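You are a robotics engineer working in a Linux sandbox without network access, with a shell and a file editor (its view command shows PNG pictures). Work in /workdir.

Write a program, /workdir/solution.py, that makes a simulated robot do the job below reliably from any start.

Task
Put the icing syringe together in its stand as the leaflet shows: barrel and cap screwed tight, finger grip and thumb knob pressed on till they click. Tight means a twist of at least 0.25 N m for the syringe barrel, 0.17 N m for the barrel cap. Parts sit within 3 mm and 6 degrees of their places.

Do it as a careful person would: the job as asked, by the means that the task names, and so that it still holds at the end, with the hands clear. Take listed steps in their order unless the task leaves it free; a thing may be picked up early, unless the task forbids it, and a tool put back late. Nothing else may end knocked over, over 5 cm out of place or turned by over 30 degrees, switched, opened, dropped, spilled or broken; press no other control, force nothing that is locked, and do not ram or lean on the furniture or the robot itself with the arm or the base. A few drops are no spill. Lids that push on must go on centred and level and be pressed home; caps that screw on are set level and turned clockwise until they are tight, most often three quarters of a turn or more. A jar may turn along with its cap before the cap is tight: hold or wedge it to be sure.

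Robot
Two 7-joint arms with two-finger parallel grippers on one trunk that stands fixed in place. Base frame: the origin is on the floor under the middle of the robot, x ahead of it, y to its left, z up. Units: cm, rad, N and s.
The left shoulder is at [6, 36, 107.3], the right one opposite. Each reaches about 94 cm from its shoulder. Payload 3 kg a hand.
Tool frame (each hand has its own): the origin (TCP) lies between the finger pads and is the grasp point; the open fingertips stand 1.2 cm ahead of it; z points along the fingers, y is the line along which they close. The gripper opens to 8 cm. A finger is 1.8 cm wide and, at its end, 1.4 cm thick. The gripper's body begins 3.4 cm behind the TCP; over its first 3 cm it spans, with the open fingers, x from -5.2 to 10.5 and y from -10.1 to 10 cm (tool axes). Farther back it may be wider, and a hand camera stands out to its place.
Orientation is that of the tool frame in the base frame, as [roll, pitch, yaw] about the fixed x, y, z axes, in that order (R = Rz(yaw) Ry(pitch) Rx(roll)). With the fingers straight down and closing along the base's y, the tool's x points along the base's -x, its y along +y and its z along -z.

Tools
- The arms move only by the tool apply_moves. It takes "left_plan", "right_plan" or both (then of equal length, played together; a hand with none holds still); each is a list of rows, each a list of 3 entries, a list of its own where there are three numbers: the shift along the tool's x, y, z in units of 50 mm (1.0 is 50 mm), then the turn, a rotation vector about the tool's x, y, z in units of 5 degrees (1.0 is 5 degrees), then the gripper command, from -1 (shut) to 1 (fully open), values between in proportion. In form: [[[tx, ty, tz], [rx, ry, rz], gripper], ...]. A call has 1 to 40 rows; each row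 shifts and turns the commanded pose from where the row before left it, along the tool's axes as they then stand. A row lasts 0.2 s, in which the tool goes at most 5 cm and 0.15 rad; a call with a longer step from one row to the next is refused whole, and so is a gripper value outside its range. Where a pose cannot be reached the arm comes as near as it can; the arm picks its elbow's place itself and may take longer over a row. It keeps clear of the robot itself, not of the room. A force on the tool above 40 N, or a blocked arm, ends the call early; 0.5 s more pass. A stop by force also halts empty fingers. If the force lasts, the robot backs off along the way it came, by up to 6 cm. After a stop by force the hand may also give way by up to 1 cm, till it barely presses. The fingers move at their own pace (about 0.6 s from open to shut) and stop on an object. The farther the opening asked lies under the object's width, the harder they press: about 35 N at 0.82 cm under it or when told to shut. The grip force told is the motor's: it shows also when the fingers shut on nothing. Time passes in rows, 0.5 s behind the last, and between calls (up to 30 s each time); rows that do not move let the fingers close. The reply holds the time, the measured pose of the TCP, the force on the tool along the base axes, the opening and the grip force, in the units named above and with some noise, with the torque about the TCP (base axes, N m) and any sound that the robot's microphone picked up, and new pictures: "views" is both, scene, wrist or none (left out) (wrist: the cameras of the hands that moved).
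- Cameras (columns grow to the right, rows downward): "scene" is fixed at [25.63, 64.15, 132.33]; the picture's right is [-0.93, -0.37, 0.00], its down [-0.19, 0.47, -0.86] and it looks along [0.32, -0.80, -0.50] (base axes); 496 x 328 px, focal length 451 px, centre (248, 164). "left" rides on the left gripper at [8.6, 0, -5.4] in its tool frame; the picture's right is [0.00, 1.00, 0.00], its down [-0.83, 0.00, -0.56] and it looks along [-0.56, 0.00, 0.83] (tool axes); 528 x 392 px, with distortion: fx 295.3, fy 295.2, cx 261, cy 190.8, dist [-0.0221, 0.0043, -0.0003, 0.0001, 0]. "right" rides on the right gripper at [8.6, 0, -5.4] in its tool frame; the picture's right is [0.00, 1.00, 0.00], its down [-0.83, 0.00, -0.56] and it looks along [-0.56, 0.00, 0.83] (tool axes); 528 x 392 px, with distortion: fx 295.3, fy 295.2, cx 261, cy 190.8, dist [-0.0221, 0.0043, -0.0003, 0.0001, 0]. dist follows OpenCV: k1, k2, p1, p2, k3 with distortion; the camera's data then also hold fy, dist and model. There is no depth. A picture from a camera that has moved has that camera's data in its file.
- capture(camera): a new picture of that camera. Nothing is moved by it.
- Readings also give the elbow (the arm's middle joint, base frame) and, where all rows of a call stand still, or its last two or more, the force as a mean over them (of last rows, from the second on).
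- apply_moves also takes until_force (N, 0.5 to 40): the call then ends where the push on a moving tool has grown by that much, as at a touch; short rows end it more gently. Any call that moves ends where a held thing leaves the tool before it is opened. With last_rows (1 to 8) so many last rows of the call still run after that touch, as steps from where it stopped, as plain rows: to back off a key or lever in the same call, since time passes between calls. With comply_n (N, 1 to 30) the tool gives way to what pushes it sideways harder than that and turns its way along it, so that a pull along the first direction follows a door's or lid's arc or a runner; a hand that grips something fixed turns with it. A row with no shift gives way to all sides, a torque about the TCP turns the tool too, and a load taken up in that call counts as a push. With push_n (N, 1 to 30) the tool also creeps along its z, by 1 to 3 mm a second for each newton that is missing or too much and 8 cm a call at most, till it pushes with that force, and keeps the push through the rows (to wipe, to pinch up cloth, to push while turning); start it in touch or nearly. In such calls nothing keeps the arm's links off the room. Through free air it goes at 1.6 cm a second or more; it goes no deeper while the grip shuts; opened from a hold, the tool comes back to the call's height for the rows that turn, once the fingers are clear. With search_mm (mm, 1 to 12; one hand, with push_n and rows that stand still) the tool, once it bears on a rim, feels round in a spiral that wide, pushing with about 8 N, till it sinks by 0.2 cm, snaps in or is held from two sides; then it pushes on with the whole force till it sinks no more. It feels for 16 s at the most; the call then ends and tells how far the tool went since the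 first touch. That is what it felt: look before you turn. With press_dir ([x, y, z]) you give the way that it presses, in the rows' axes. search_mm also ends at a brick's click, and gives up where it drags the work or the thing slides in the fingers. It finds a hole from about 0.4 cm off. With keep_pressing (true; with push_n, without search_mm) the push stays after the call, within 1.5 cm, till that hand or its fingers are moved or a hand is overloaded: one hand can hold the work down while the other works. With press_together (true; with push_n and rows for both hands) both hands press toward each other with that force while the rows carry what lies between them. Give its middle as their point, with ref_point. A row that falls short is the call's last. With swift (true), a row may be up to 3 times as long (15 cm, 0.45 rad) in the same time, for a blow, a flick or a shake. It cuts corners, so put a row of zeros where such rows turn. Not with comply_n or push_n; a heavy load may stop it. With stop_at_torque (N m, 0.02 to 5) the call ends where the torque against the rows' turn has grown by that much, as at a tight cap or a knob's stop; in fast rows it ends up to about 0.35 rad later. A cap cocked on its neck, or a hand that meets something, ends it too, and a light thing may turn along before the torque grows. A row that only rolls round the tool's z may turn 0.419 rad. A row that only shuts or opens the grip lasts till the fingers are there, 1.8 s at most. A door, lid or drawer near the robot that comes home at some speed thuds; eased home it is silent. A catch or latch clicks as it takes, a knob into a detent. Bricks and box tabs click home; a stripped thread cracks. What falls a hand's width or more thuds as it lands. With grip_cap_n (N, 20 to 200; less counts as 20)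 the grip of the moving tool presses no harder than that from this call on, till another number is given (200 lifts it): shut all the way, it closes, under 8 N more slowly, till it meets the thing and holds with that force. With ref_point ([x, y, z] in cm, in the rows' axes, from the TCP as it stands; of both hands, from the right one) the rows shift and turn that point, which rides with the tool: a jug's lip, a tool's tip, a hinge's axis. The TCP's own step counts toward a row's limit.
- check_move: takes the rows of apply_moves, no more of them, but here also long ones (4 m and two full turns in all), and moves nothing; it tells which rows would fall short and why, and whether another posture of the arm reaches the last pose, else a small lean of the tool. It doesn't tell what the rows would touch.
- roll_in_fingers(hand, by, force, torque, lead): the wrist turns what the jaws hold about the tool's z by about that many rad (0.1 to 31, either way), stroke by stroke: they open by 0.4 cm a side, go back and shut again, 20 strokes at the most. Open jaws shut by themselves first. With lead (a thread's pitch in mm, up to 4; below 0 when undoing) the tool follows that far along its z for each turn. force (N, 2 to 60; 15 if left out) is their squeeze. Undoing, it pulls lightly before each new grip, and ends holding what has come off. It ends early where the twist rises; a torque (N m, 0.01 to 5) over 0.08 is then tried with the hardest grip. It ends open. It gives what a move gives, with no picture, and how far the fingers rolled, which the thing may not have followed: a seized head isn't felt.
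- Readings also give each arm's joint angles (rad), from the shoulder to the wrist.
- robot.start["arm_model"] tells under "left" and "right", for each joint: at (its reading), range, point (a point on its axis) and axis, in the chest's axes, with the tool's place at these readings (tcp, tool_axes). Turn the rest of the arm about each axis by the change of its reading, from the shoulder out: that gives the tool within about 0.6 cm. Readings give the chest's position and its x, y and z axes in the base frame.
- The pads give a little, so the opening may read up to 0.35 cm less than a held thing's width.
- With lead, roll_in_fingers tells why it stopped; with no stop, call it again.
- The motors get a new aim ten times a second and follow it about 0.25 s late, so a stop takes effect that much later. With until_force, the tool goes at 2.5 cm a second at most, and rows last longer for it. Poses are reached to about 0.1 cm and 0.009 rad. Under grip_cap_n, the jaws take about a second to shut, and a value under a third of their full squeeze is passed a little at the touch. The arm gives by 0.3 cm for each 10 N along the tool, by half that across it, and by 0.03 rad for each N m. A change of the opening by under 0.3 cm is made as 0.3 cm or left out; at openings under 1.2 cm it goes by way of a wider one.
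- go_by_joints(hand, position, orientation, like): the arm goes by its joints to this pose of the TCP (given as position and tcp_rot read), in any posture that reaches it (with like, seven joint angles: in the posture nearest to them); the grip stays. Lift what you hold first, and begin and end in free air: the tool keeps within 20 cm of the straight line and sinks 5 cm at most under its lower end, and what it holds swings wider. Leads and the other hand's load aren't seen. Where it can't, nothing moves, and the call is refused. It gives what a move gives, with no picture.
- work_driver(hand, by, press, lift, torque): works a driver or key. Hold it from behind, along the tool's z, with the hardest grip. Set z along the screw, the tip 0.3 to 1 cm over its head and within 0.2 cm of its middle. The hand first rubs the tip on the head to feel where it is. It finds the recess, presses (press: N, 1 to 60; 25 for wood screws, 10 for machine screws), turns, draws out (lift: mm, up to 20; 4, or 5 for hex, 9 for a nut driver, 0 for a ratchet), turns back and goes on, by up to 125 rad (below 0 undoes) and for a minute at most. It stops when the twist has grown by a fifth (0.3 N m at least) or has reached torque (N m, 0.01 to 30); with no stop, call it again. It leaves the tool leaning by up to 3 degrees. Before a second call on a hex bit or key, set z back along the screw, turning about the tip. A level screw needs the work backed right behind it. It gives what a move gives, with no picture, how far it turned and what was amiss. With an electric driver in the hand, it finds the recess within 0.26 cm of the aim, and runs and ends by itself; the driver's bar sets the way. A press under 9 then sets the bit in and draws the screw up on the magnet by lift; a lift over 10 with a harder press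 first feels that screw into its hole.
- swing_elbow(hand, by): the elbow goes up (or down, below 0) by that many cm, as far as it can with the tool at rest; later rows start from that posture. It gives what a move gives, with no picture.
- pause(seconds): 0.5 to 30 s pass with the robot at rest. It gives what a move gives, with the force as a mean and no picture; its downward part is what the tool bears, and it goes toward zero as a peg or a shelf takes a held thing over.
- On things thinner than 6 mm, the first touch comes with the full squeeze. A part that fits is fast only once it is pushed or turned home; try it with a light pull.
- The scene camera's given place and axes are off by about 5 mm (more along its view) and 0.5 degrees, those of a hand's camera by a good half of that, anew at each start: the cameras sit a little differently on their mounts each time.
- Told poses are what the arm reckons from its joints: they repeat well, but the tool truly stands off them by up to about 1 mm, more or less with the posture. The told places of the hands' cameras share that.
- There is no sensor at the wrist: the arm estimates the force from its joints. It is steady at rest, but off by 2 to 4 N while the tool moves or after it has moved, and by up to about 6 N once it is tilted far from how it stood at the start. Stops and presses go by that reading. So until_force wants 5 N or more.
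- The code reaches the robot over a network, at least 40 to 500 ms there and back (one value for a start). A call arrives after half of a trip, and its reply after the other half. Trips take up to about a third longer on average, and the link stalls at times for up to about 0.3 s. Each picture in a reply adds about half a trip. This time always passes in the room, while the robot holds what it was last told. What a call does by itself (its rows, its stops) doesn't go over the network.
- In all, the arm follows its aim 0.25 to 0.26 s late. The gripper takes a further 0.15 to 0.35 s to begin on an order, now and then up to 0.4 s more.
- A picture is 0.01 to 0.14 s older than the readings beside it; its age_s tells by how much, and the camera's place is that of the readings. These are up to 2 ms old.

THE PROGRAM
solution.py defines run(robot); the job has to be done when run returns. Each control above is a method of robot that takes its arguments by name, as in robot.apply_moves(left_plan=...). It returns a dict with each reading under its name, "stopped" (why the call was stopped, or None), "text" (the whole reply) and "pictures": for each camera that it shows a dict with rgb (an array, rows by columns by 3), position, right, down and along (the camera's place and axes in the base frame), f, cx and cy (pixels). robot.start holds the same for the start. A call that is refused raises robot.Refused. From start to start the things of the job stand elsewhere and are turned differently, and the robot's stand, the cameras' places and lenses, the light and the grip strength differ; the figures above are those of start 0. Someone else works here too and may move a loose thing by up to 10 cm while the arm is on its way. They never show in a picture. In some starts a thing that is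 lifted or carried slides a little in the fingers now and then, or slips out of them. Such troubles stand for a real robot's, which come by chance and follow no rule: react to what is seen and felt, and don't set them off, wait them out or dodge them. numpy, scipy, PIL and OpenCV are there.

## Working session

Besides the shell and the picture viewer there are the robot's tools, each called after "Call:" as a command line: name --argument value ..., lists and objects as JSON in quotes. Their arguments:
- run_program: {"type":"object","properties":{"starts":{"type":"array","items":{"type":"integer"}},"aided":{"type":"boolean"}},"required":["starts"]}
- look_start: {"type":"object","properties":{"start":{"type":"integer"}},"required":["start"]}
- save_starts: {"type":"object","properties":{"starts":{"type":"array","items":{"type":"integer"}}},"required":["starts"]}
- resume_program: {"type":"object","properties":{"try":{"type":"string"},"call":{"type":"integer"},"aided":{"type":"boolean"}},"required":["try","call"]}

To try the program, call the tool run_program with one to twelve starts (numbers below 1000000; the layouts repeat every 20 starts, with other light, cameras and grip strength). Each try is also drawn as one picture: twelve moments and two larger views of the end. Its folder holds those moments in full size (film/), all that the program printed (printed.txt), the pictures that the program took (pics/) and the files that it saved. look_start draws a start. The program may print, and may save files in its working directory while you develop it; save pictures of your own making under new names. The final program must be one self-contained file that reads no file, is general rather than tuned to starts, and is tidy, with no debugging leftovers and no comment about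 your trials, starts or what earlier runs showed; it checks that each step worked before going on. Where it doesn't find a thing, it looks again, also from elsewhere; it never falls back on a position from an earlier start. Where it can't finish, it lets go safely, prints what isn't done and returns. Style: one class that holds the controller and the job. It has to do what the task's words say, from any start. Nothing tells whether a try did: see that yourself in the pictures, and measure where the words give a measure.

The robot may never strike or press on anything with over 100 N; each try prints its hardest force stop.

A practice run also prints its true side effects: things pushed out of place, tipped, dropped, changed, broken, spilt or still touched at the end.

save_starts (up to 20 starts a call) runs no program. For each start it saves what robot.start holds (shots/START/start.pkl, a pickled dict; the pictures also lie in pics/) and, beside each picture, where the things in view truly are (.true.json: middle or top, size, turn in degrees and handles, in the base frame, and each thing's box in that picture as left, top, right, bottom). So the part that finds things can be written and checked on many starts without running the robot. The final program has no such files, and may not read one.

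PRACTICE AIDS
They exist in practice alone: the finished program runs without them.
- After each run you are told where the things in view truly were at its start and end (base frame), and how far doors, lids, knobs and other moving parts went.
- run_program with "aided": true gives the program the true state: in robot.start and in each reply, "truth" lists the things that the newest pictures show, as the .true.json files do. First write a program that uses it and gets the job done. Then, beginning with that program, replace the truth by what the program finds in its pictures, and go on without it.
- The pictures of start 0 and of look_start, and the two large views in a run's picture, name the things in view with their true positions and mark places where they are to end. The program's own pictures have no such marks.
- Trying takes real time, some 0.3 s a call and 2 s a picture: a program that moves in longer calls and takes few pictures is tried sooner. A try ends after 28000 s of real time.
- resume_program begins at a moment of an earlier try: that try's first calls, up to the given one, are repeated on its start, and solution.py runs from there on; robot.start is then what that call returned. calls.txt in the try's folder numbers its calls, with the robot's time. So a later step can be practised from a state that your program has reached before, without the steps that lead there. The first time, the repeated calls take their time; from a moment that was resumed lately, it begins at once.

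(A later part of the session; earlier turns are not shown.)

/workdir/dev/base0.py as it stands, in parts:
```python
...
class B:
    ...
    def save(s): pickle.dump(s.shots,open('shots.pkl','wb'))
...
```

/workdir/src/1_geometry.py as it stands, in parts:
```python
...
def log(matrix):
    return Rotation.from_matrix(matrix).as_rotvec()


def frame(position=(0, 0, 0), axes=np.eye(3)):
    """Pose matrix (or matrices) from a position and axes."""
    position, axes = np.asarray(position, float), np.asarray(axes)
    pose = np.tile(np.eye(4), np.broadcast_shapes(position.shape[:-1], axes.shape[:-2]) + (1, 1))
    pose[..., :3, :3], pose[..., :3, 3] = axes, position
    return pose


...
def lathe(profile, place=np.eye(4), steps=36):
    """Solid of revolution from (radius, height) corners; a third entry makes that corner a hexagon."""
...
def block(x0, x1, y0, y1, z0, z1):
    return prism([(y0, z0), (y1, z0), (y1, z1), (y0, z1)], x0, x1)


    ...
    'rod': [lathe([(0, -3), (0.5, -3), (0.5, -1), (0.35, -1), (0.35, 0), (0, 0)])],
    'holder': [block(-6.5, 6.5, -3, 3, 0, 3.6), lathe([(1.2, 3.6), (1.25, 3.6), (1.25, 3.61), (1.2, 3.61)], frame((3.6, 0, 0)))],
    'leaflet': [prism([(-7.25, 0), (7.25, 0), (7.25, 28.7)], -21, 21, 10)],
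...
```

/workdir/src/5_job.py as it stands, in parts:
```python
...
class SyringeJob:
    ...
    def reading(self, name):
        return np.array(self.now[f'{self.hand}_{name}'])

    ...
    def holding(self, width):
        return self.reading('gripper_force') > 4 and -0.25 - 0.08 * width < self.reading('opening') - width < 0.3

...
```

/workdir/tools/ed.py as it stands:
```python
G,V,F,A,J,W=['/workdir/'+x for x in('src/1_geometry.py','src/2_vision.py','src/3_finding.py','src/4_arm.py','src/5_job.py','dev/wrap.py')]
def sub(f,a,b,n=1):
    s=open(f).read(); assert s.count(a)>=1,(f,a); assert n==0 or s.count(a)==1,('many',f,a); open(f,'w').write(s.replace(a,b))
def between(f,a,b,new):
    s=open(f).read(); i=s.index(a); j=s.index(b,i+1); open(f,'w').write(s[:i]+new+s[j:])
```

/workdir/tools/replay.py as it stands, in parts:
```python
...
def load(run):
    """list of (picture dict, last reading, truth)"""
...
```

```bash
cd /workdir && awk '/> mount seal/{f=1} f{print; n++} n>95{exit}' runs/028_start41/log.txt | cut -c1-230; cat tools/rp.py | head -30
```

```text
> mount seal t207 cpu48 #120 right
 > pick seal t207 cpu48 #120 right
  plan left kind 0 slant 0 op 5.2 cost 3.3 rest None (0.1s)
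  #125 picture 31
  #128 picture 32
  track True seal at [54.92, 18.8, 78.41] tilt 0.0 yaw -0.9 m 0.67 sh 1.00 | true [54.9, 18.8, 78.4] t0 y-90 (0.0s)
  #131 t224 {'until_force': 7} [54.86, 18.68, 79.44] F [-1.1, -1.8, 0.9] op 5.19 0.1  
  #132 t226 {'grip_cap_n': 20} [54.87, 18.7, 79.44] F [-0.2, -1.1, 0.0] op 3.81 13.1  
 > insert seal t228 cpu49 #133 left
  DROP seal 0 11
  !! send RuntimeError('the seal slipped out of the fingers')
> draw_back t230 cpu49 #135 left
> mount seal t232 cpu49 #136 left
 > find seal t232 cpu49 #136 left
  #139 picture 33
  #142 picture 34
  #145 picture 35
  search True seal at [54.52, 14.13, 78.08] tilt 0.0 yaw 3.6 m 0.73 sh 1.00 | true [54.5, 14.0, 77.9] t0 y-71 (0.7s)
 is_home False [1.21, 15.62, -2.52] seal at [54.52, 14.13, 78.08] tilt 0.0 yaw 3.6 m 0.73 sh 1.00 | true [54.5, 14.0, 77.9] t0 y-71
 > pick seal t245 cpu50 #145 left
  plan left kind 0 slant 0 op 5.2 cost 3.0 rest None (0.1s)
  #148 picture 36
  #151 picture 37
  track True seal at [54.52, 14.09, 77.97] tilt 0.0 yaw 3.6 m 0.66 sh 1.00 | true [54.5, 14.0, 77.9] t0 y-71 (0.1s)
  #154 t260 {'until_force': 7} [54.53, 14.05, 79.1] F [-0.1, -2.8, 1.0] op 5.19 0.1  
  #155 t262 {'until_force': 5} [54.49, 14.12, 78.83] F [-1.6, -1.1, -1.0] op 5.19 0.1 stopped in row 2 (left hand): touch 
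  #156 t263 {'grip_cap_n': 20} [54.49, 14.12, 78.84] F [-1.0, -1.1, -1.3] op 3.64 1.3  
  !! close_on RuntimeError('the fingers did not close on the part')
> draw_back t265 cpu50 #157 left
> mount seal t267 cpu50 #158 left
 is_home False [1.21, 15.57, -2.63] seal at [54.52, 14.09, 77.97] tilt 0.0 yaw 3.6 m 0.66 sh 1.00 | true [54.5, 14.1, 77.9] t0 y-72
 > pick seal t267 cpu50 #158 left
  plan left kind 0 slant 3 op 4.9 cost 3.3 rest 0 (0.7s)
  #161 picture 38
  #164 picture 39
  track True seal at [54.47, 14.13, 77.9] tilt 0.0 yaw 3.6 m 0.64 sh 1.00 | true [54.5, 14.1, 77.9] t0 y-72 (0.1s)
  #166 t279 {'until_force': 7} [54.46, 14.07, 79.02] F [-0.9, -2.2, 1.4] op 4.84 0.1  
  #167 t280 {'until_force': 5} [54.49, 14.01, 78.87] F [-1.5, -0.6, 0.5] op 4.84 0.0 stopped in row 1 (left hand): touch 
  #168 t282 {'grip_cap_n': 20} [54.44, 14.06, 78.89] F [0.6, -0.9, 1.0] op 3.63 3.1 stopped in row 1 (left hand): the held thing left the tool; the commanded pose is now the measured one 
  !! close_on RuntimeError('the fingers did not close on the part')
> draw_back t283 cpu51 #169 left
> mount seal t286 cpu51 #170 left
 is_home False [1.16, 15.62, -2.7] seal at [54.47, 14.13, 77.9] tilt 0.0 yaw 3.6 m 0.64 sh 1.00 | true [54.4, 14.1, 77.9] t0 y-71
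 > pick seal t286 cpu51 #170 left
  plan right kind 0 slant 0 op 4.9 cost 4.6 rest None (0.7s)
  #175 picture 40
  #178 picture 41
  track True seal at [54.39, 13.96, 77.93] tilt 0.0 yaw 3.6 m 0.76 sh 1.00 | true [54.4, 14.1, 77.9] t0 y-71 (0.1s)
  #181 t305 {'until_force': 7} [54.41, 13.94, 79.59] F [-0.7, 0.4, 2.1] op 4.86 0.0 stopped in row 7 (right hand): touch 
  !! reach_for RuntimeError('the fingers met something on their way to the seal')
> draw_back t305 cpu52 #181 right
> mount seal t308 cpu52 #182 right
 is_home False [1.08, 15.44, -2.67] seal at [54.39, 13.96, 77.93] tilt 0.0 yaw 3.6 m 0.76 sh 1.00 | true [54.4, 14.1, 77.9] t0 y-71
 > pick seal t308 cpu52 #182 right
  plan right kind 0 slant 0 op 4.9 cost 3.4 rest None (0.6s)
  #185 picture 42
  #188 picture 43
  track True seal at [54.4, 13.99, 77.94] tilt 0.0 yaw 3.6 m 0.75 sh 1.00 | true [54.4, 14.1, 77.9] t0 y-71 (0.1s)
  #191 t321 {'until_force': 7} [54.43, 14.04, 79.13] F [-0.8, 0.7, 1.7] op 4.86 0.1  
  #192 t322 {'until_force': 5} [54.4, 13.97, 78.88] F [-1.1, -1.5, 1.1] op 4.86 0.1  
  #193 t323 {'grip_cap_n': 20} [54.38, 13.97, 78.87] F [-0.8, -1.3, 1.4] op 3.63 2.3  
  !! close_on RuntimeError('the fingers did not close on the part')
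> draw_back t325 cpu53 #194 right
> mount seal t327 cpu53 #195 right
 is_home False [1.09, 15.48, -2.66] seal at [54.4, 13.99, 77.94] tilt 0.0 yaw 3.6 m 0.75 sh 1.00 | true [54.4, 14.1, 77.9] t0 y-71
 > pick seal t327 cpu53 #195 right
  plan left kind 0 slant 1 op 4.9 cost 3.5 rest None (0.7s)
  #200 picture 44
  #203 picture 45
  track True seal at [54.44, 14.13, 77.94] tilt 0.0 yaw 3.6 m 0.71 sh 1.00 | true [54.4, 14.1, 77.9] t0 y-71 (0.1s)
  #206 t347 {'until_force': 7} [54.44, 14.1, 79.61] F [-1.1, -2.6, 1.4] op 4.82 0.1 stopped in row 7 (left hand): touch 
  !! reach_for RuntimeError('the fingers met something on their way to the seal')
> draw_back t347 cpu54 #206 left
> mount seal t349 cpu54 #207 left
 is_home False [1.13, 15.61, -2.66] seal at [54.44, 14.13, 77.94] tilt 0.0 yaw 3.6 m 0.71 sh 1.00 | true [54.4, 14.1, 77.9] t0 y-71
 > pick seal t349 cpu54 #207 left
  plan left kind 0 slant 1 op 5.2 cost 3.6 rest None (0.7s)
  #210 picture 46
  #213 picture 47
  track True seal at [54.45, 14.11, 77.91] tilt 0.0 yaw 3.6 m 0.68 sh 1.00 | true [54.4, 14.1, 77.9] t0 y-71 (0.0s)
  #215 t360 {'until_force': 7} [54.51, 14.16, 79.62] F [0.2, 0.1, 0.4] op 5.22 0.2 stopped in row 7 (left hand): touch 
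  !! reach_for RuntimeError('the fingers met something on their way to the seal')
> draw_back t360 cpu55 #215 left
> mount seal t362 cpu55 #216 left
 is_home False [1.14, 15.6, -2.69] seal at [54.45, 14.11, 77.91] tilt 0.0 yaw 3.6 m 0.68 sh 1.00 | true [54.4, 14.1, 77.9] t0 y-71
 > pick seal t362 cpu55 #216 left
  plan left kind 0 slant 2 op 5.8 cost 4.5 rest 0 (0.7s)
  #219 picture 48
  #222 picture 49
  track True seal at [54.43, 14.17, 77.94] tilt 0.0 yaw 3.6 m 0.73 sh 1.00 | true [54.4, 14.1, 77.9] t0 y-71 (0.1s)
  #224 t375 {'until_force': 7} [54.45, 14.05, 79.14] F [-0.5, -1.9, 0.5] op 5.82 0.0  
  #225 t376 {'until_force': 5} [54.34, 14.13, 78.86] F [-2.2, -1.7, 0.7] op 5.82 0.1 stopped in row 1 (left hand): touch 
  #226 t378 {'grip_cap_n': 20} [54.35, 14.16, 78.87] F [-1.2, -1.4, -0.1] op 3.02 16.5  
  !! close_on RuntimeError('the fingers did not close on the part')
!! attempt RuntimeError(RuntimeError('the fingers did not close on the part'))
END t384 cpu56 pics 49
import pickle,numpy as np,sys
f=open('/workdir/runs/%s/replies.pkl'%sys.argv[1],'rb'); R=[]
while True:
    try: R.append(pickle.load(f))
    except EOFError: break
h=sys.argv[2]
for i in range(int(sys.argv[3]),int(sys.argv[4])+1):
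    r=R[i]
    if isinstance(r,dict) and 'left_position' in r:
        print(i,r['time'],r[h+'_position'],np.round(r[h+'_tcp_rot'],2).tolist(),'q',np.round(r[h+'_joint angles'],2).tolist(),'F',r[h+'_wrist_force'],'M',r[h+'_wrist_torque'],r[h+'_opening'],[l[:250] for l in r['text'].split('\n') if not l.startswith(('left_','right_','time','chest')) and l.strip()][:3] if len(sys.argv)>5 else '')
```

```bash
cd /workdir && cat > /tmp/s1.py <<'E'
import pickle,numpy as np,sys,glob,re
for d in sorted(glob.glob('/workdir/runs/02[3-8]_*')):
    try: L=open(d+'/log.txt').read()
    except: continue
    f=open(d+'/replies.pkl','rb'); R=[]
    while True:
        try: R.append(pickle.load(f))
        except EOFError: break
    for m in re.finditer(r"#(\d+) t\d+ \{'grip_cap_n': 20\}",L):
        i=int(m[1]); r=R[i]
        h='left' if r['left_opening']<5 and r['left_opening']>2.5 else 'right'
        out=[]
        for j in range(i,min(i+14,len(R))):
            r=R[j]
            if isinstance(r,dict) and 'left_position' in r and 'left_opening' in r:
                out.append('%.2f/%.1f'%(r[h+'_opening'],r[h+'_gripper_force']))
                if r[h+'_opening']>4.5: break
        print(d[-11:],h[0],'z%.2f'%R[i][h+'_position'][2],' '.join(out))
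E
python /tmp/s1.py
```

```text
/023_start0 l z79.49 3.84/7.9 3.84/8.2 3.84/8.1 3.84/8.1 3.84/8.1 3.83/10.0 5.13/0.1
23_start102 l z79.72 3.74/5.2 3.78/6.9 3.78/7.0 3.78/7.1 3.78/7.2 3.81/9.8 5.10/0.0
23_start107 l z79.51 3.83/14.5 3.85/14.7 3.85/14.4 3.85/14.6 3.85/14.8 3.85/15.3 5.15/0.0
23_start109 l z79.79 3.79/7.9 3.60/0.0 3.60/0.1 7.97/0.1
23_start109 l z79.76 3.53/1.9 5.14/0.1
23_start109 l z79.74 3.48/2.7 5.18/0.0
23_start109 l z79.68 3.60/2.4 5.09/0.2
23_start109 r z79.79 3.60/2.2 5.18/0.1
23_start109 r z79.77 3.60/2.3 5.11/0.1
23_start109 r z79.72 3.72/4.4 3.86/13.0 3.86/13.8 3.86/13.3 3.86/13.7 3.89/14.8 5.18/0.0
/023_start6 l z79.65 3.50/2.9 5.11/0.0
/023_start6 l z79.48 3.86/17.5 3.86/17.4 3.84/16.2 3.84/16.5 3.84/16.0 3.84/16.4 5.16/0.1
24_start109 l z79.42 3.79/12.2 3.79/12.1 3.79/11.6 3.79/11.8 3.79/11.8 3.79/12.4 5.21/0.0
24_start114 l z79.44 3.75/6.6 3.80/8.5 3.80/7.4 3.80/7.8 3.80/7.7 3.80/7.8 5.20/0.0
024_start15 r z79.46 3.84/11.5 3.88/12.6 3.88/12.1 3.88/12.4 3.88/12.9 3.88/12.5 5.16/0.1
024_start28 l z79.42 3.86/14.8 3.86/15.1 3.86/15.2 3.86/15.2 3.86/15.0 3.86/15.1 3.86/14.8 5.16/0.0
024_start33 r z79.40 3.67/11.1 3.78/12.9 3.78/13.0 3.78/12.1 3.78/12.1 3.78/12.2 5.18/0.0
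024_start37 l z79.41 3.84/17.9 3.88/19.3 3.88/19.2 3.88/19.3 3.88/18.8 3.88/19.7 5.16/0.0
25_start114 l z79.32 3.80/7.4 3.80/7.4 3.80/7.0 3.80/7.7 3.80/7.2 3.80/7.9 5.20/0.0
025_start21 l z79.49 3.86/11.0 3.86/10.7 3.86/11.1 3.86/10.5 3.86/10.6 3.86/12.8 5.15/0.4
025_start23 l z79.44 3.77/11.6 3.77/12.3 3.77/12.1 3.77/12.5 3.77/12.1 3.77/12.5 5.19/0.1
025_start24 l z79.48 3.88/11.9 3.88/11.8 3.81/10.5 3.81/10.0 3.81/9.8 3.81/10.4 3.81/9.8 3.81/10.2 5.11/0.1
025_start31 l z79.44 3.85/8.4 3.82/12.2 3.82/12.2 3.82/12.1 3.82/12.4 3.82/11.8 5.11/0.1
025_start35 l z79.42 3.80/6.5 3.84/7.8 3.84/8.6 3.84/7.9 3.84/7.9 3.84/8.2 3.80/9.1 5.09/0.4
026_start25 l z79.53 3.81/9.0 3.81/8.8 3.81/9.3 3.81/9.6 3.81/8.9 3.81/8.6 5.14/0.0
026_start36 l z79.46 3.78/8.9 3.82/8.8 3.82/9.2 3.82/9.8 3.82/9.1 3.82/9.0 3.78/12.1 5.19/0.0
026_start38 r z79.46 3.80/5.4 3.80/5.6 3.62/0.0 3.62/0.0 8.00/0.0
026_start39 l z79.39 3.81/9.3 3.88/11.5 3.88/11.0 3.84/11.0 3.84/11.5 3.88/10.9 5.13/0.1
026_start52 l z79.41 3.78/5.6 3.78/9.3 3.78/9.1 3.78/9.3 3.78/8.8 3.78/9.2 5.19/0.1
027_start41 l z79.38 3.75/6.7 3.79/12.5 4.69/0.0
027_start41 l z79.32 3.64/1.4 5.14/0.1
027_start41 l z79.41 3.51/3.4 5.12/0.1
027_start41 r z79.44 3.63/1.3 5.12/0.0
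027_start41 l z79.59 3.54/3.2 5.12/0.1
027_start41 r z79.47 3.51/2.8 5.12/0.0
027_start41 l z79.37 3.54/3.6 5.12/0.0
027_start41 r z79.35 3.51/2.8 5.12/0.1
028_start30 l z79.36 3.82/9.8 3.86/11.0 4.66/0.2
028_start30 l z75.27 3.64/2.3 5.14/0.0
028_start30 l z75.26 3.58/3.4 5.19/0.1
028_start30 l z75.24 3.63/2.4 5.12/0.0
028_start30 l z75.24 3.63/3.2 5.14/0.0
028_start30 l z75.25 3.64/3.3 5.14/0.1
028_start30 l z75.25 3.63/3.3 5.12/0.2
028_start30 l z75.26 3.64/2.9 5.14/0.0
028_start38 r z79.43 3.80/7.3 3.80/7.1 3.80/7.5 3.80/7.8 3.80/7.4 3.80/6.8 5.19/0.1
028_start41 l z79.44 3.81/13.1 3.81/13.0 4.61/0.0
028_start41 l z78.84 3.64/1.3 5.15/0.0
028_start41 l z78.89 3.63/3.1 4.82/0.1
028_start41 l z107.98 4.82/0.1
028_start41 l z78.87 3.02/16.5 5.81/0.1
```

```bash
cd /workdir && sed -n 145,158p runs/028_start30/log.txt | cut -c1-200; sed -n 192,202p runs/028_start30/calls.txt | cut -c1-200
cp solution.py old/solution_028dev.py
cat > solution.py <<'E'
import numpy as np
def run(robot):
    h='left'
    def go(g,dz=0,**k):
        r=robot.apply_moves(left_plan=[[[0,0,dz/5],[0,0,0],g/4-1]],**k)
        print(g,dz,r[h+'_position'],r[h+'_opening'],r[h+'_gripper_force'],r[h+'_wrist_force'],r['stopped'],[(t['centre'],t['tilt'],t.get('size')) for t in r.get('truth') or [] if 'seal' in t['name']])
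        return r
    go(5.15,views='wrist')
    for g in (4.0,3.6,3.2,2.8):
        go(g,grip_cap_n=20,views='wrist')
    go(2.8,-1,views='wrist'); go(2.8,-2,views='wrist'); go(2.8,-2,views='wrist')
    go(2.4,views='wrist'); go(2.0,views='wrist'); go(3.2,views='wrist');go(3.6,views='wrist')
E
```

```text
  search True seal at [59.57, 11.93, 74.25] tilt 0.0 yaw 0.8 m 0.79 sh 1.00 | true [59.6, 11.8, 74.3] t0 y-136 (1.4s)
 is_home False [-0.11, 9.53, -6.35] seal at [59.57, 11.93, 74.25] tilt 0.0 yaw 0.8 m 0.79 sh 1.00 | true [59.6, 11.8, 74.3] t0 y-136
 > pick seal t286 cpu60 #188 left
  plan left kind 0 slant 0 op 5.2 cost 3.4 rest None (0.1s)
  #191 picture 46
  #194 picture 47
  track True seal at [59.56, 11.86, 74.25] tilt 0.0 yaw 0.8 m 0.67 sh 1.00 | true [59.6, 11.8, 74.3] t0 y-136 (0.0s)
  #196 t298 {'until_force': 7} [59.52, 11.87, 75.27] F [3.3, 1.2, 1.9] op 5.19 0.0  
  #197 t299 {'until_force': 5} [59.52, 11.87, 75.25] F [1.7, -1.7, 1.1] op 5.19 0.2 stopped in row 1 (left hand): touch 
  #198 t300 {'grip_cap_n': 20} [59.52, 11.87, 75.27] F [1.3, -1.2, 2.3] op 3.64 2.3  
  !! close_on RuntimeError('the fingers did not close on the part')
> draw_back t301 cpu60 #199 left
> mount seal t304 cpu60 #200 left
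 is_home False [-0.12, 9.45, -6.35] seal at [59.56, 11.86, 74.25] tilt 0.0 yaw 0.8 m 0.67 sh 1.00 | true [59.5, 11.8, 74.3] t0 y-136
192 291.3 s check_move
193 293.6 s apply_moves
194 293.8 s capture
195 295.4 s apply_moves
196 297.5 s apply_moves
197 298.6 s apply_moves
198 300.1 s apply_moves
199 301.2 s apply_moves
200 303.5 s apply_moves
201 303.8 s check_move
202 305.7 s apply_moves
```

Call:
resume_program --try "028_start30" --call 197 --aided true

```text
start 30: the program ran to its end; ended at 314 s after 12 calls; force stops 0; side effects: none; picture: runs/029_start30/film.png
truly, at the start (base frame, cm): syringe stand middle [59.7, 2.3, 77.2], turned -88.0 degrees; nozzle ring middle [48.1, -5.3, 75.1], turned -53.0 degrees; star nozzle middle [65.9, -10.1, 76.8], turned -86.0 degrees; silicone seal middle [58.8, 27.1, 78.4], turned -87.0 degrees; syringe plunger middle [56.4, -10.3, 80.7], turned 36.0 degrees; syringe barrel middle [59.8, -22.0, 76.0], turned -100.0 degrees; barrel cap middle [45.5, 5.1, 75.4], turned 165.0 degrees; finger grip middle [49.9, 27.8, 75.3], turned -112.0 degrees; thumb knob middle [48.6, 13.2, 74.9], turned 132.0 degrees; nozzle holder middle [59.0, 23.5, 76.2], turned -87.0 degrees; syringe leaflet middle [76.9, 2.0, 88.3], turned -90.0 degrees; roller cage middle [54.5, 43.4, 74.9], turned -72.0 degrees; turntable leaflet middle [76.8, 57.5, 88.3], turned -90.0 degrees
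truly, at the end (base frame, cm): syringe stand middle [59.7, 2.3, 77.2], turned -88.0 degrees; nozzle ring middle [59.7, 2.3, 80.7], turned -88.0 degrees; star nozzle middle [59.7, 2.3, 79.8], turned -90.0 degrees; silicone seal middle [59.5, 11.9, 74.3], turned -136.0 degrees; syringe plunger middle [56.4, -10.3, 80.7], turned 36.0 degrees; syringe barrel middle [59.8, -22.0, 76.0], turned -100.0 degrees; barrel cap middle [45.5, 5.1, 75.4], turned 165.0 degrees; finger grip middle [49.9, 27.8, 75.3], turned -112.0 degrees; thumb knob middle [48.6, 13.2, 74.9], turned 132.0 degrees; nozzle holder middle [59.0, 23.5, 76.2], turned -87.0 degrees; syringe leaflet middle [76.9, 2.0, 88.3], turned -90.0 degrees; roller cage middle [54.5, 43.4, 74.9], turned -72.0 degrees; bronze bush middle [47.0, 52.5, 74.9], turned -90.0 degrees
5.15 0 [59.53, 11.86, 75.25] 5.19 0.1 [1.5, -1.4, 1.2] None [([59.6, 11.8, 74.3], 0, [4.0, 4.0, 0.6])]
4.0 0 [59.53, 11.86, 75.25] 3.99 0.1 [1.5, -2.0, 1.0] None [([59.5, 11.8, 74.3], 0, [4.0, 4.0, 0.6])]
3.6 0 [59.53, 11.86, 75.27] 3.68 2.7 [1.4, -1.9, 1.8] None [([59.5, 11.8, 74.3], 0, [4.0, 4.0, 0.6])]
3.2 0 [59.53, 11.86, 75.27] 3.23 11.4 [1.5, -1.7, 1.2] None [([59.5, 11.8, 74.3], 0, [4.0, 4.0, 0.6])]
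2.8 0 [59.53, 11.87, 75.27] 3.15 11.7 [1.4, -1.8, 1.4] stopped in row 1 (left hand): the held thing left the tool; the commanded pose is now the measured one [([59.5, 11.8, 74.3], 0, [4.0, 4.0, 0.6])]
2.8 -1 [59.52, 11.88, 76.28] 3.08 11.4 [0.8, -0.7, 0.1] None [([59.5, 11.9, 75.3], 0, [4.0, 4.0, 0.6])]
2.8 -2 [59.48, 11.9, 78.21] 3.08 10.6 [2.0, -0.2, -1.0] None [([59.5, 11.9, 77.3], 0, [4.0, 4.0, 0.6])]
2.8 -2 [59.47, 11.89, 80.26] 3.08 11.2 [1.5, -0.4, 0.9] None [([59.5, 11.9, 79.3], 0, [4.0, 4.0, 0.6])]
2.4 0 [59.49, 11.89, 80.26] 2.8 17.8 [1.4, -0.3, 1.2] None [([59.5, 11.9, 79.3], 0, [4.0, 4.0, 0.6])]
2.0 0 [59.49, 11.89, 80.26] 2.8 17.7 [1.4, -0.2, 1.1] None [([59.5, 11.9, 79.3], 0, [4.0, 4.0, 0.6])]
3.2 0 [59.49, 11.89, 80.26] 3.21 0.2 [1.5, -0.3, 1.1] None [([59.5, 11.9, 74.3], 0, [4.0, 4.0, 0.6])]
3.6 0 [59.49, 11.89, 80.26] 3.6 0.1 [1.4, -0.3, 1.1] None [([59.5, 11.9, 74.3], 0, [4.0, 4.0, 0.6])]
```

```bash
cd /workdir && ls runs/029_start30/pics | head -30; python - <<'E'
import glob
from PIL import Image
fs=sorted(glob.glob('/workdir/runs/029_start30/pics/*_left.png'))[-12:]
ims=[Image.open(f).crop((150,170,380,360)).resize((460,380),Image.LANCZOS) for f in fs]
W=Image.new('RGB',(460*4,380*3))
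for i,m in enumerate(ims): W.paste(m,(460*(i%4),380*(i//4)))
W.save('/workdir/view/a.png')
E
```

```text
227_left.json
227_left.png
228_left.json
228_left.png
229_left.json
229_left.png
231_left.json
231_left.png
232_left.json
232_left.png
233_left.json
233_left.png
234_left.json
234_left.png
235_left.json
235_left.png
236_left.json
236_left.png
237_left.json
237_left.png
238_left.json
238_left.png
239_left.json
239_left.png
```

View /workdir/view/a.png

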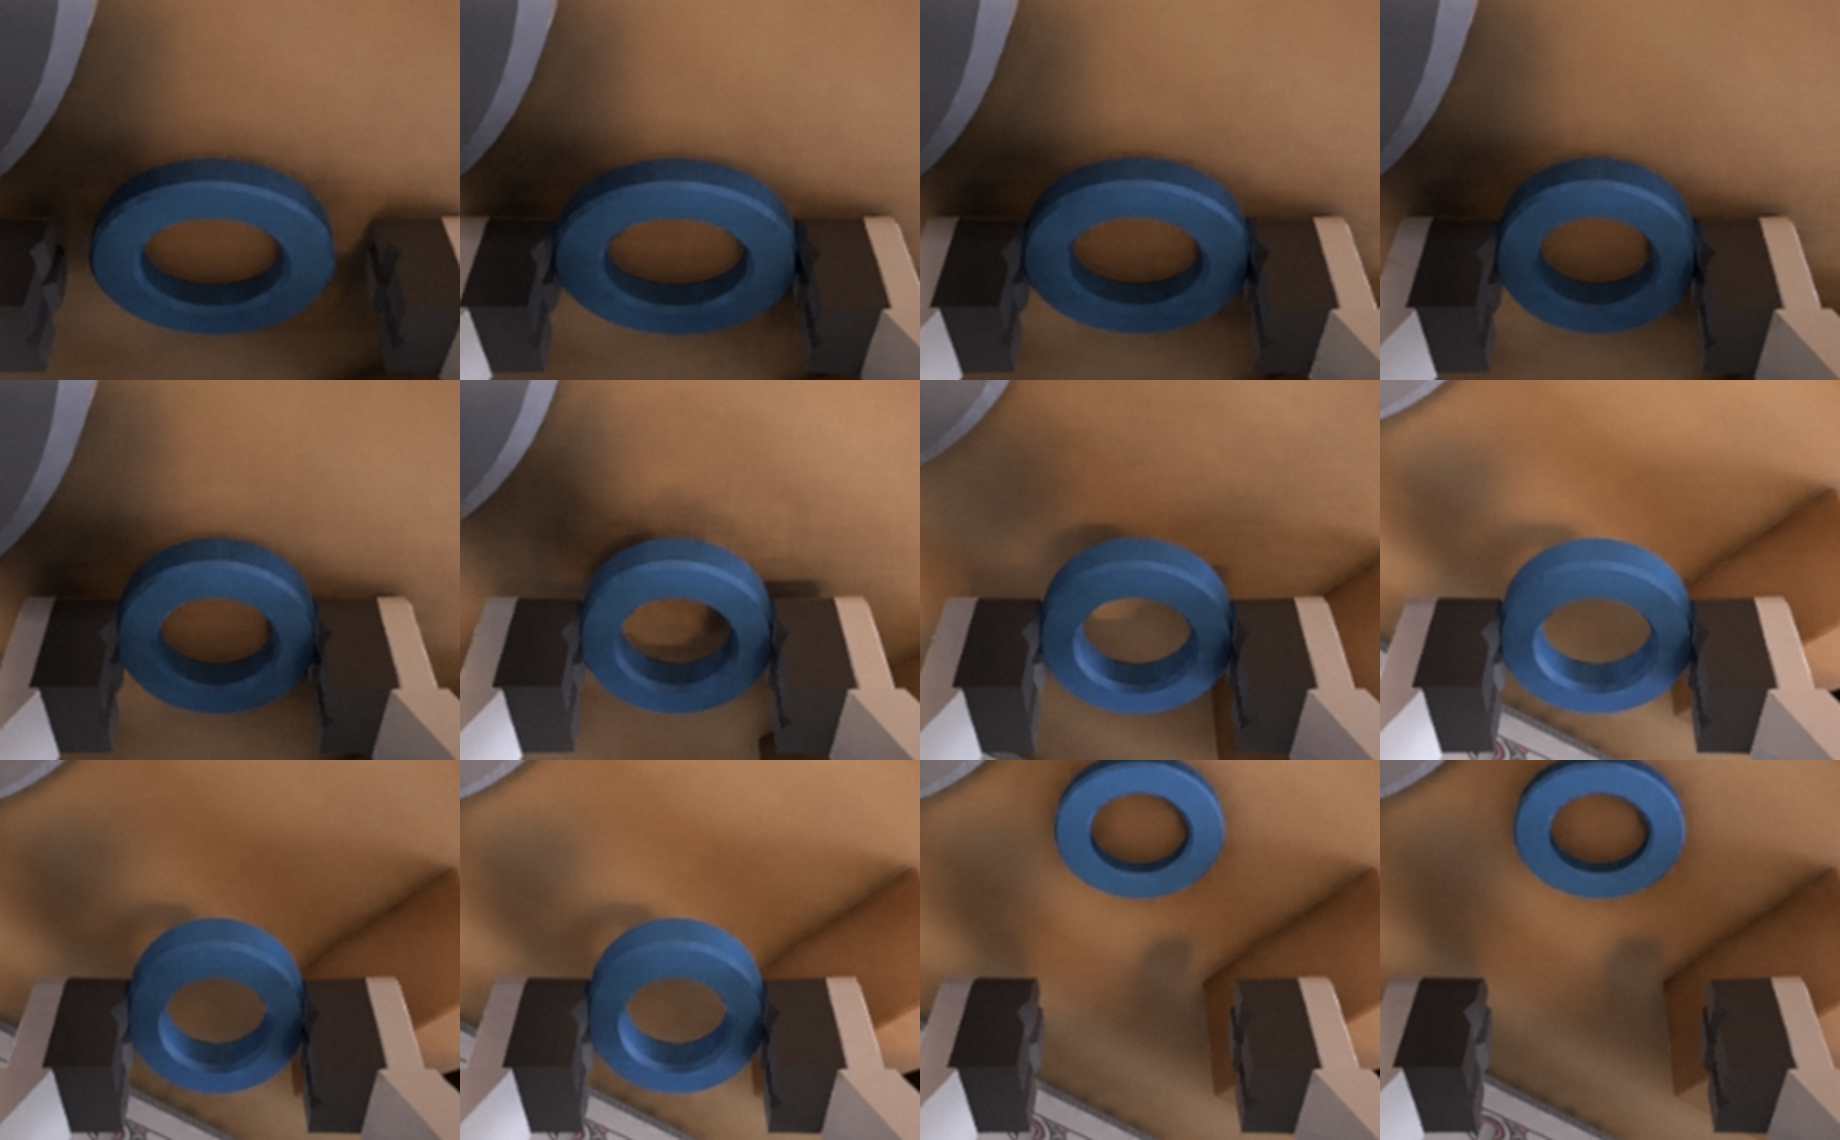

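```bash
cd /workdir && ls runs/028_start41/pics | grep png | sed -n '36,44p'; python - <<'E'
import glob
from PIL import Image
fs=sorted(glob.glob('/workdir/runs/028_start41/pics/*.png'))
fs=[f for f in fs if 'scene' not in f][34:40]
W=Image.new('RGB',(528*3,392*2))
for i,f in enumerate(fs): W.paste(Image.open(f),(528*(i%3),392*(i//3)))
W.save('/workdir/view/a.png')
E
```

```text
165_left.png
168_left.png
172_left.png
175_left.png
178_left.png
189_left.png
193_left.png
205_right.png
208_right.png
```

View /workdir/view/a.png

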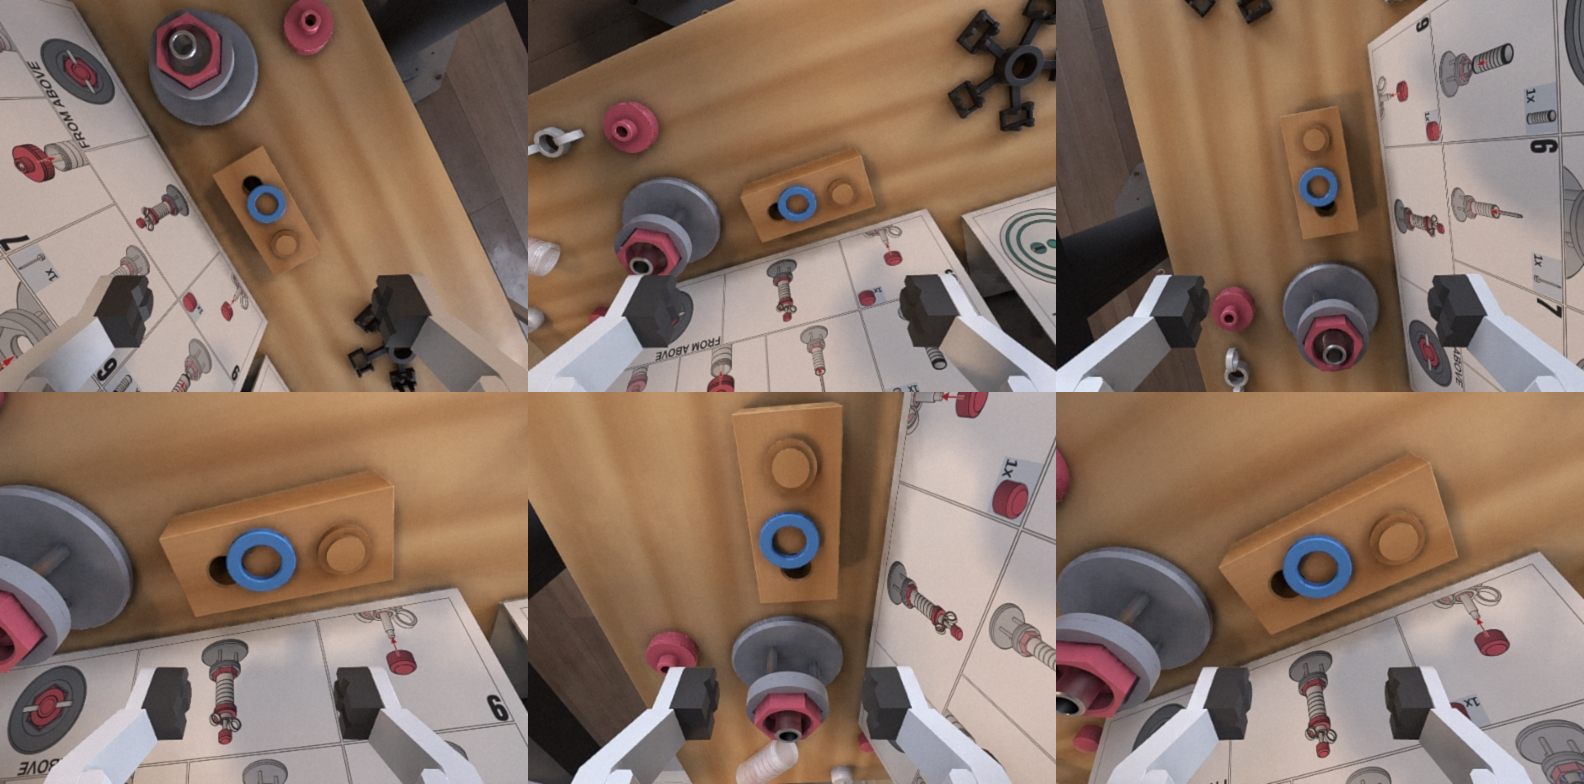

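```bash
cd /workdir && python - <<'E'
exec(open('/workdir/tools/ed.py').read())
sub(G,"""    'holder': [block(-6.5, 6.5, -3, 3, 0, 3.6), lathe([(1.2, 3.6), (1.25, 3.6), (1.25, 3.61), (1.2, 3.61)], frame((3.6, 0, 0)))],""",
"""    'holder': [block(-6.5, 6.5, -3, 3, 0, 3.6), lathe([(1.2, 3.6), (1.25, 3.6), (1.25, 3.61), (1.2, 3.61)], frame((3.6, 0, 0))),
               lathe([(0, 3.6), (1.5, 3.6), (1.5, 4.1), (1.1, 4.1), (1.1, 4.4), (0, 4.4)], frame((-3.6, 0, 0)))],""")
sub(J,"return self.reading('gripper_force') > 4 and -0.25","return self.reading('gripper_force') > 0.8 and -0.25")
E
awk '/> mount nozzle/{f=1} f{print; n++} n>110{exit}' runs/028_start43/log.txt | grep -v "picture" | cut -c1-230
```

```text
> mount nozzle t151 cpu45 #101 left
 > pick nozzle t151 cpu45 #101 left
  plan left kind 0 slant 0 op 3.3 cost 0.3 rest None (0.2s)
  track True nozzle at [57.74, 2.78, 76.87] tilt 0.0 yaw -10.8 m 0.60 sh 1.00 | true [57.7, 2.8, 76.8] t0 y15 (0.1s)
  #109 t159 {'until_force': 7} [57.72, 2.85, 80.06] F [0.4, 1.4, -1.3] op 3.25 0.2  
  #110 t161 {'grip_cap_n': 25} [57.73, 2.86, 80.05] F [0.3, 1.3, -1.3] op 2.08 22.1  
  #111 t163 {} [57.65, 2.84, 83.01] F [1.4, 2.3, -0.7] op 1.49 0.1 stopped in row 3 (left hand): the held thing left the tool; the commanded pose is now the measured one 
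  !! send RuntimeError('the nozzle slipped out of the fingers')
> draw_back t163 cpu45 #111 left
> mount nozzle t165 cpu45 #112 left
 > find nozzle t165 cpu45 #112 left
  search True nozzle at [57.49, 4.75, 75.64] tilt 63.3 yaw -174.2 m 0.58 sh 1.00 | true [57.4, 4.7, 75.7] t63 y8 (2.5s)
 is_home False [15.46, 3.0, -4.18] nozzle at [57.49, 4.75, 75.64] tilt 63.3 yaw -174.2 m 0.58 sh 1.00 | true [57.4, 4.7, 75.7] t63 y8
 > pick nozzle t175 cpu48 #121 left
  plan right kind 0 slant 45 op 3.3 cost 4.8 rest None (0.1s)
  track True nozzle at [57.46, 4.79, 75.6] tilt 63.8 yaw -174.1 m 0.60 sh 1.00 | true [57.4, 4.7, 75.7] t63 y8 (0.0s)
  #132 t198 {'until_force': 7} [56.93, 7.19, 77.33] F [0.0, -1.7, 0.1] op 3.32 0.0  
  #133 t200 {'grip_cap_n': 25} [56.9, 7.22, 77.34] F [-1.5, -1.4, 0.5] op 2.01 22.0  
 > insert nozzle t201 cpu48 #134 right
  DROP nozzle 4 19
  !! send RuntimeError('the nozzle slipped out of the fingers')
> draw_back t203 cpu48 #136 right
> mount nozzle t205 cpu48 #137 right
 > find nozzle t205 cpu48 #137 right
  search True nozzle at [53.49, 9.59, 76.76] tilt 139.3 yaw 77.5 m 0.65 sh 1.00 | true [53.4, 9.6, 76.8] t140 y35 (5.6s)
 is_home False [11.45, 7.84, -3.06] nozzle at [53.49, 9.59, 76.76] tilt 139.3 yaw 77.5 m 0.65 sh 1.00 | true [53.4, 9.6, 76.8] t140 y35
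 > pick nozzle t217 cpu54 #146 right
  > inspect nozzle t217 cpu58 #146 right
   search True nozzle at [53.45, 9.58, 76.81] tilt 140.0 yaw 69.7 m 0.62 sh 1.00 | true [53.4, 9.6, 76.8] t140 y35 (5.0s)
  shove left [-9.37, 7.71, 0.0] cost 7.6 (0.8s)
  track True nozzle at [53.48, 9.57, 76.74] tilt 139.2 yaw 69.4 m 0.53 sh 1.00 | true [53.4, 9.6, 76.8] t140 y35 (0.0s)
  #165 t262 {'until_force': 7} [56.53, 11.17, 78.29] F [1.0, 1.6, -1.2] op 8.0 0.1  
  #166 t269 {'until_force': 12} [47.05, 18.79, 78.37] F [0.2, 1.7, -1.5] op 8.0 0.0  
  > inspect nozzle t272 cpu72 #168 left
   search True nozzle at [50.45, 17.22, 75.59] tilt 62.5 yaw -137.1 m 0.58 sh 1.00 | true [50.4, 17.2, 75.7] t63 y120 (2.6s)
  plan right kind 0 slant 5 op 3.8 cost 6.6 rest None (0.8s)
  track True nozzle at [50.4, 17.24, 75.6] tilt 62.3 yaw -137.4 m 0.59 sh 1.00 | true [50.4, 17.2, 75.7] t63 y120 (0.0s)
  #189 t308 {'until_force': 7} [48.3, 19.08, 77.09] F [-0.6, -2.6, -1.1] op 3.91 0.1  
  #190 t310 {'grip_cap_n': 25} [48.26, 19.08, 77.09] F [-1.7, -2.7, -1.0] op 1.98 24.3  
  #191 t312 {} [48.28, 19.1, 80.08] F [-0.9, -2.5, -1.7] op 1.46 0.2 stopped in row 3 (right hand): the held thing left the tool; the commanded pose is now the measured one 
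  !! send RuntimeError('the nozzle slipped out of the fingers')
> draw_back t312 cpu76 #191 right
> mount nozzle t314 cpu76 #192 right
 > find nozzle t314 cpu76 #192 right
  search True seal at [55.22, 21.72, 78.31] tilt 0.0 yaw -0.3 m 0.79 sh 1.00 | true [55.2, 21.7, 78.4] t0 y-77 (0.1s)
  search True nozzle at [50.27, 15.99, 75.49] tilt 63.1 yaw -71.4 m 0.58 sh 0.90 | true [50.2, 16.0, 75.7] t63 y92 (3.7s)
 is_home False [8.24, 14.24, -4.33] nozzle at [50.27, 15.99, 75.49] tilt 63.1 yaw -71.4 m 0.58 sh 0.90 | true [50.2, 16.0, 75.7] t63 y92
 > pick nozzle t325 cpu80 #201 right
  plan right kind 0 slant 30 op 3.3 cost 1.8 rest None (0.1s)
  track True nozzle at [50.24, 15.99, 75.66] tilt 62.5 yaw -72.1 m 0.55 sh 1.00 | true [50.2, 16.0, 75.7] t63 y92 (0.0s)
  #209 t339 {'until_force': 7} [47.93, 15.05, 77.42] F [-0.5, -2.1, -1.0] op 3.25 0.2  
  #210 t341 {'grip_cap_n': 25} [47.93, 15.04, 77.37] F [-2.3, -0.8, -0.7] op 2.11 21.2  
  #211 t343 {} [47.92, 15.05, 80.31] F [0.5, -1.2, -1.0] op 0.99 0.1 stopped in row 3 (right hand): the held thing left the tool; the commanded pose is now the measured one 
  !! send RuntimeError('the nozzle slipped out of the fingers')
> draw_back t343 cpu80 #211 right
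> mount nozzle t345 cpu80 #212 right
 > find nozzle t345 cpu80 #212 right
  search True nozzle at [52.32, 15.05, 75.44] tilt 68.0 yaw -23.2 m 0.62 sh 0.71 | true [52.0, 15.0, 75.6] t63 y20 (2.6s)
 is_home False [10.29, 13.3, -4.39] nozzle at [52.32, 15.05, 75.44] tilt 68.0 yaw -23.2 m 0.62 sh 0.71 | true [52.0, 15.0, 75.6] t63 y20
 > pick nozzle t357 cpu83 #221 right
  > inspect nozzle t357 cpu85 #221 right
   search True nozzle at [52.12, 15.03, 75.69] tilt 67.3 yaw 174.4 m 0.55 sh 0.73 | true [52.0, 15.0, 75.6] t63 y20 (3.8s)
  !! plan_shove RuntimeError('there is no way to get at the nozzle')
> draw_back t378 cpu93 #232 left
> mount nozzle t387 cpu93 #233 left
 is_home False [10.08, 13.28, -4.13] nozzle at [52.12, 15.03, 75.69] tilt 67.3 yaw 174.4 m 0.55 sh 0.73 | true [52.0, 15.0, 75.6] t63 y20
 > pick nozzle t387 cpu93 #233 left
  > inspect nozzle t387 cpu95 #233 left
   search True nozzle at [52.08, 15.02, 75.67] tilt 66.6 yaw 138.8 m 0.57 sh 0.73 | true [52.0, 15.0, 75.6] t63 y20 (4.1s)
  !! plan_shove RuntimeError('there is no way to get at the nozzle')
> draw_back t401 cpu103 #242 left
> mount nozzle t411 cpu103 #243 left
 is_home False [10.04, 13.27, -4.16] nozzle at [52.08, 15.02, 75.67] tilt 66.6 yaw 138.8 m 0.57 sh 0.73 | true [52.0, 15.0, 75.6] t63 y20
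 > pick nozzle t411 cpu103 #243 left
  > inspect nozzle t411 cpu105 #243 left
```

```bash
cd /workdir && for d in runs/02[0-8]_*; do grep -B3 "slipped" $d/log.txt 2>/dev/null | grep -v picture | awk -v d=${d#runs/} '/DROP/{skip=1} {a[NR]=$0} /slipped/{ if(!skip) print d, a[NR-2] " || " a[NR-1] " || " $0; skip=0}' | sed 's/stopped in row/row/; s/the commanded pose is now the measured one//; s/the held thing left the tool;//; s/RuntimeError//; s/slipped out of the fingers//' | tr -s ' ' | cut -c1-260; done
```

```text
021_start6 > insert barrel t254 cpu41 #167 left || #169 t256 {} [42.42, 4.89, 94.19] F [-0.2, 1.3, 0.2] op 1.22 0.0 row 4 (left hand): || !! send ('the barrel ')
021_start6 > set_down 0 t385 cpu54 #246 right || #248 t387 {} [54.23, -22.16, 88.07] F [-0.6, 0.2, 1.3] op 2.57 0.0 row 8 (right hand): ['heard: thud'] || !! send ('the barrel ')
022_start0 #134 t190 {'until_force': 7} [65.49, 20.86, 79.62] F [1.0, -3.4, 3.3] op 5.12 0.1 || #135 t192 {'grip_cap_n': 20} [65.5, 20.85, 79.64] F [1.0, -3.4, 3.3] op 3.42 4.9 row 1 (left hand): || !! send ('the seal ')
022_start6 > insert nozzle t133 cpu33 #89 right || #91 t135 {} [44.95, 23.25, 90.21] F [-0.8, 1.2, 0.6] op 0.0 24.4 row 5 (right hand): || !! send ('the nozzle ')
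022_start6 track True stand at [52.4, -4.09, 78.3] tilt 0.2 yaw 92.5 m 0.55 sh 0.94 | true [52.4, -4.1, 77.2] t0 y-87 (0.1s) || #155 t228 {} [52.4, -4.06, 84.66] F [-0.2, 2.9, 0.8] op 3.38 0.0 row 2 (left hand): || !! send ('the seal ')
022_start6 > insert plunger t479 cpu52 #309 left || #311 t482 {} [44.48, -22.8, 105.05] F [-1.1, 0.7, 0.0] op 0.0 27.3 row 8 (left hand): ['heard: thud'] || !! send ('the plunger ')
023_start109 #230 t410 {'grip_cap_n': 20} [52.74, 21.61, 79.79] F [1.0, 0.1, 2.2] op 3.79 7.9 || #231 t411 {} [52.73, 21.6, 81.12] F [-0.2, 0.4, -1.0] op 3.6 0.0 row 2 (left hand): || !! send ('the seal ')
023_start6 #280 t415 {'grip_cap_n': 25} [42.01, -28.48, 85.74] F [-1.4, 1.6, 0.5] op 0.98 27.5 || #281 t416 {} [41.99, -28.52, 88.74] F [1.4, 0.2, -0.3] op 0.36 0.0 row 3 (left hand): || !! send ('the plunger ')
025_start114 > insert barrel t253 cpu37 #165 left || #167 t255 {} [46.88, 2.25, 88.57] F [-1.5, -0.5, -1.2] op 1.68 0.0 row 5 (left hand): || !! send ('the barrel ')
025_start35 #229 t351 {'grip_cap_n': 32} [54.23, 17.85, 76.5] F [0.7, 0.7, -0.3] op 3.84 30.0 || #230 t353 {} [54.22, 17.83, 79.54] F [-0.3, 0.1, -0.7] op 3.04 0.0 row 3 (left hand): || !! send ('the barrel ')
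026_start25 #175 t254 {'grip_cap_n': 32} [58.15, -26.44, 83.02] F [0.6, 1.3, 2.4] op 3.95 32.0 || #176 t255 {} [58.13, -26.49, 85.97] F [0.0, 1.0, -0.6] op 2.97 0.0 row 3 (right hand): || !! send ('the barrel ')
026_start38 > insert seal t155 cpu30 #113 right || #115 t158 {} [59.03, -5.43, 86.36] F [-0.4, 0.3, -2.2] op 3.62 0.0 row 10 (right hand): || !! send ('the seal ')
026_start39 #58 t88 {'grip_cap_n': 30} [41.18, -1.89, 76.42] F [1.7, 0.5, 1.2] op 4.96 28.2 || #59 t90 {} [41.17, -1.94, 79.38] F [1.9, 1.6, -0.3] op 4.11 0.0 row 3 (left hand): || !! send ('the ring ')
028_start43 #110 t161 {'grip_cap_n': 25} [57.73, 2.86, 80.05] F [0.3, 1.3, -1.3] op 2.08 22.1 || #111 t163 {} [57.65, 2.84, 83.01] F [1.4, 2.3, -0.7] op 1.49 0.1 row 3 (left hand): || !! send ('the nozzle ')
028_start43 #190 t310 {'grip_cap_n': 25} [48.26, 19.08, 77.09] F [-1.7, -2.7, -1.0] op 1.98 24.3 || #191 t312 {} [48.28, 19.1, 80.08] F [-0.9, -2.5, -1.7] op 1.46 0.2 row 3 (right hand): || !! send ('the nozzle ')
028_start43 #210 t341 {'grip_cap_n': 25} [47.93, 15.04, 77.37] F [-2.3, -0.8, -0.7] op 2.11 21.2 || #211 t343 {} [47.92, 15.05, 80.31] F [0.5, -1.2, -1.0] op 0.99 0.1 row 3 (right hand): || !! send ('the nozzle ')
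```

```bash
cd /workdir && python - <<'E'
import glob
from PIL import Image
fs=sorted(glob.glob('/workdir/runs/028_start43/pics/*.png'))
fs=[f for f in fs if 'scene' not in f][-3:]
W=Image.new('RGB',(528*3,392))
for i,f in enumerate(fs): W.paste(Image.open(f),(528*(i%3),392*(i//3)))
W.resize((528*3*5//4,392*5//4),Image.LANCZOS).save('/workdir/view/a.png')
E
cat tools/bench.py; cat /tmp/r2.sh
```

```text
import sys,os; ARGS=sys.argv[1:]; __name__='x'; exec(open('/workdir/tools/worlds.py').read())
RESTS={'ring':(0,180,90),'nozzle':(113,64),'seal':(0,),'barrel':(90,),'plunger':(95,),'cap':(0,180,142),'grip':(0,82),'knob':(0,180,90)}
def rest(name,xy,tilt,yaw,ground=0):
    m=SHAPES[name]; axes=turn(Z,yaw)@turn(X,tilt)@turn(Z,30*(name=='ring'))
    return frame((*(np.array(xy)-(axes@m.middle)[:2]),TABLE+ground-(m.skin@axes[2]).min()),axes)
def setup(s,name):
    job=world(s)
    for n in PARTS:
        if n==name: break
        job.things.pop(n,None); job.note_seated(n,0)
    return job
def dropped(job,name,tilt,rng):
    a=middle_of(job.things[name])[:2]; b=job.things['stand'].pose[:2,3]; H=job.maps([name],[0])[0]
    for _ in range(200):
        xy=a+(b-a)*max(0,rng.uniform(-.6,.9))+rng.normal(0,2,2); p=rest(name,xy,tilt,rng.uniform(0,360))
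        if clearance(raised(p,.1)[None],SHAPES[name].skin,[H])[0] and job.table[table_cells(apply(p,SHAPES[name].skin))].all(): return p
def settle(name,pose):
    tilt=angle(pose[:3,2],Z); m=apply(pose,SHAPES[name].middle); yaw=heading(pose[:3,2])+90
    t={'nozzle':64 if tilt<88 else 113,'barrel':0 if tilt<20 else 90,'plunger':0 if tilt<20 else 95}.get(name,0 if tilt<60 else 90)
    return rest(name,m[:2],t,yaw)
def chain(job,name):
    o=''
    for step in range(7):
        th=job.things[name]; g=job.plan_grasp(name)
        if g and g.rest is None: return True,o+'D'
        if g:
            r,c=job.rest_pose(name,g.hand,g.hold,g.width,g.rest,job.free_spots(name)); o+='R%d '%g.rest; th.pose=settle(name,r)
        else:
            try: p=job.plan_shove(name)
            except RuntimeError: return False,o+'X'
            th.pose=frame(unit(p.shift)*(np.linalg.norm(p.shift)-1.3))@th.pose; o+='S%d%s '%(np.linalg.norm(p.shift),'o'*(p.opening>0))
            if PARTS[name].tilts is SQUAT and unit(p.shift)@th.pose[:3,2]<-.8: th.pose=rest(name,middle_of(th)[:2],0,heading(th.pose[:3,0]))
    return False,o+'L'
def main(seeds,names):
  for s in seeds:
    rng=np.random.default_rng(s+int(os.environ.get('SEED',0))); out=[]
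    for name in names:
        for tilt in RESTS[name]:
            job=setup(s,name); p=dropped(job,name,tilt,rng)
            if p is None: continue
            job.things[name].pose=p; t0=time.time(); ok,o=chain(job,name)
            out.append('%s%s%d[%s]%s'%('' if ok else '**',name[:4],tilt,o,'' if ok else '@%.1f,%.1f,%d'%(*apply(p,SHAPES[name].middle)[:2],heading(p[:3,0])))+('(%ds)'%(time.time()-t0) if time.time()-t0>15 else ''))
    print(s,' '.join(out),flush=True)
if os.environ.get('NAMES'): main(map(int,ARGS),os.environ['NAMES'].split(',') if os.environ['NAMES']!='all' else list(PARTS))
export OMP_NUM_THREADS=1 OPENBLAS_NUM_THREADS=1; python $1 0 1 2 3 4 5 6 7 8 9 > /tmp/a.txt 2>&1 & python $1 10 11 12 13 14 15 16 17 18 19 > /tmp/b.txt 2>&1; wait; cat /tmp/a.txt /tmp/b.txt
```

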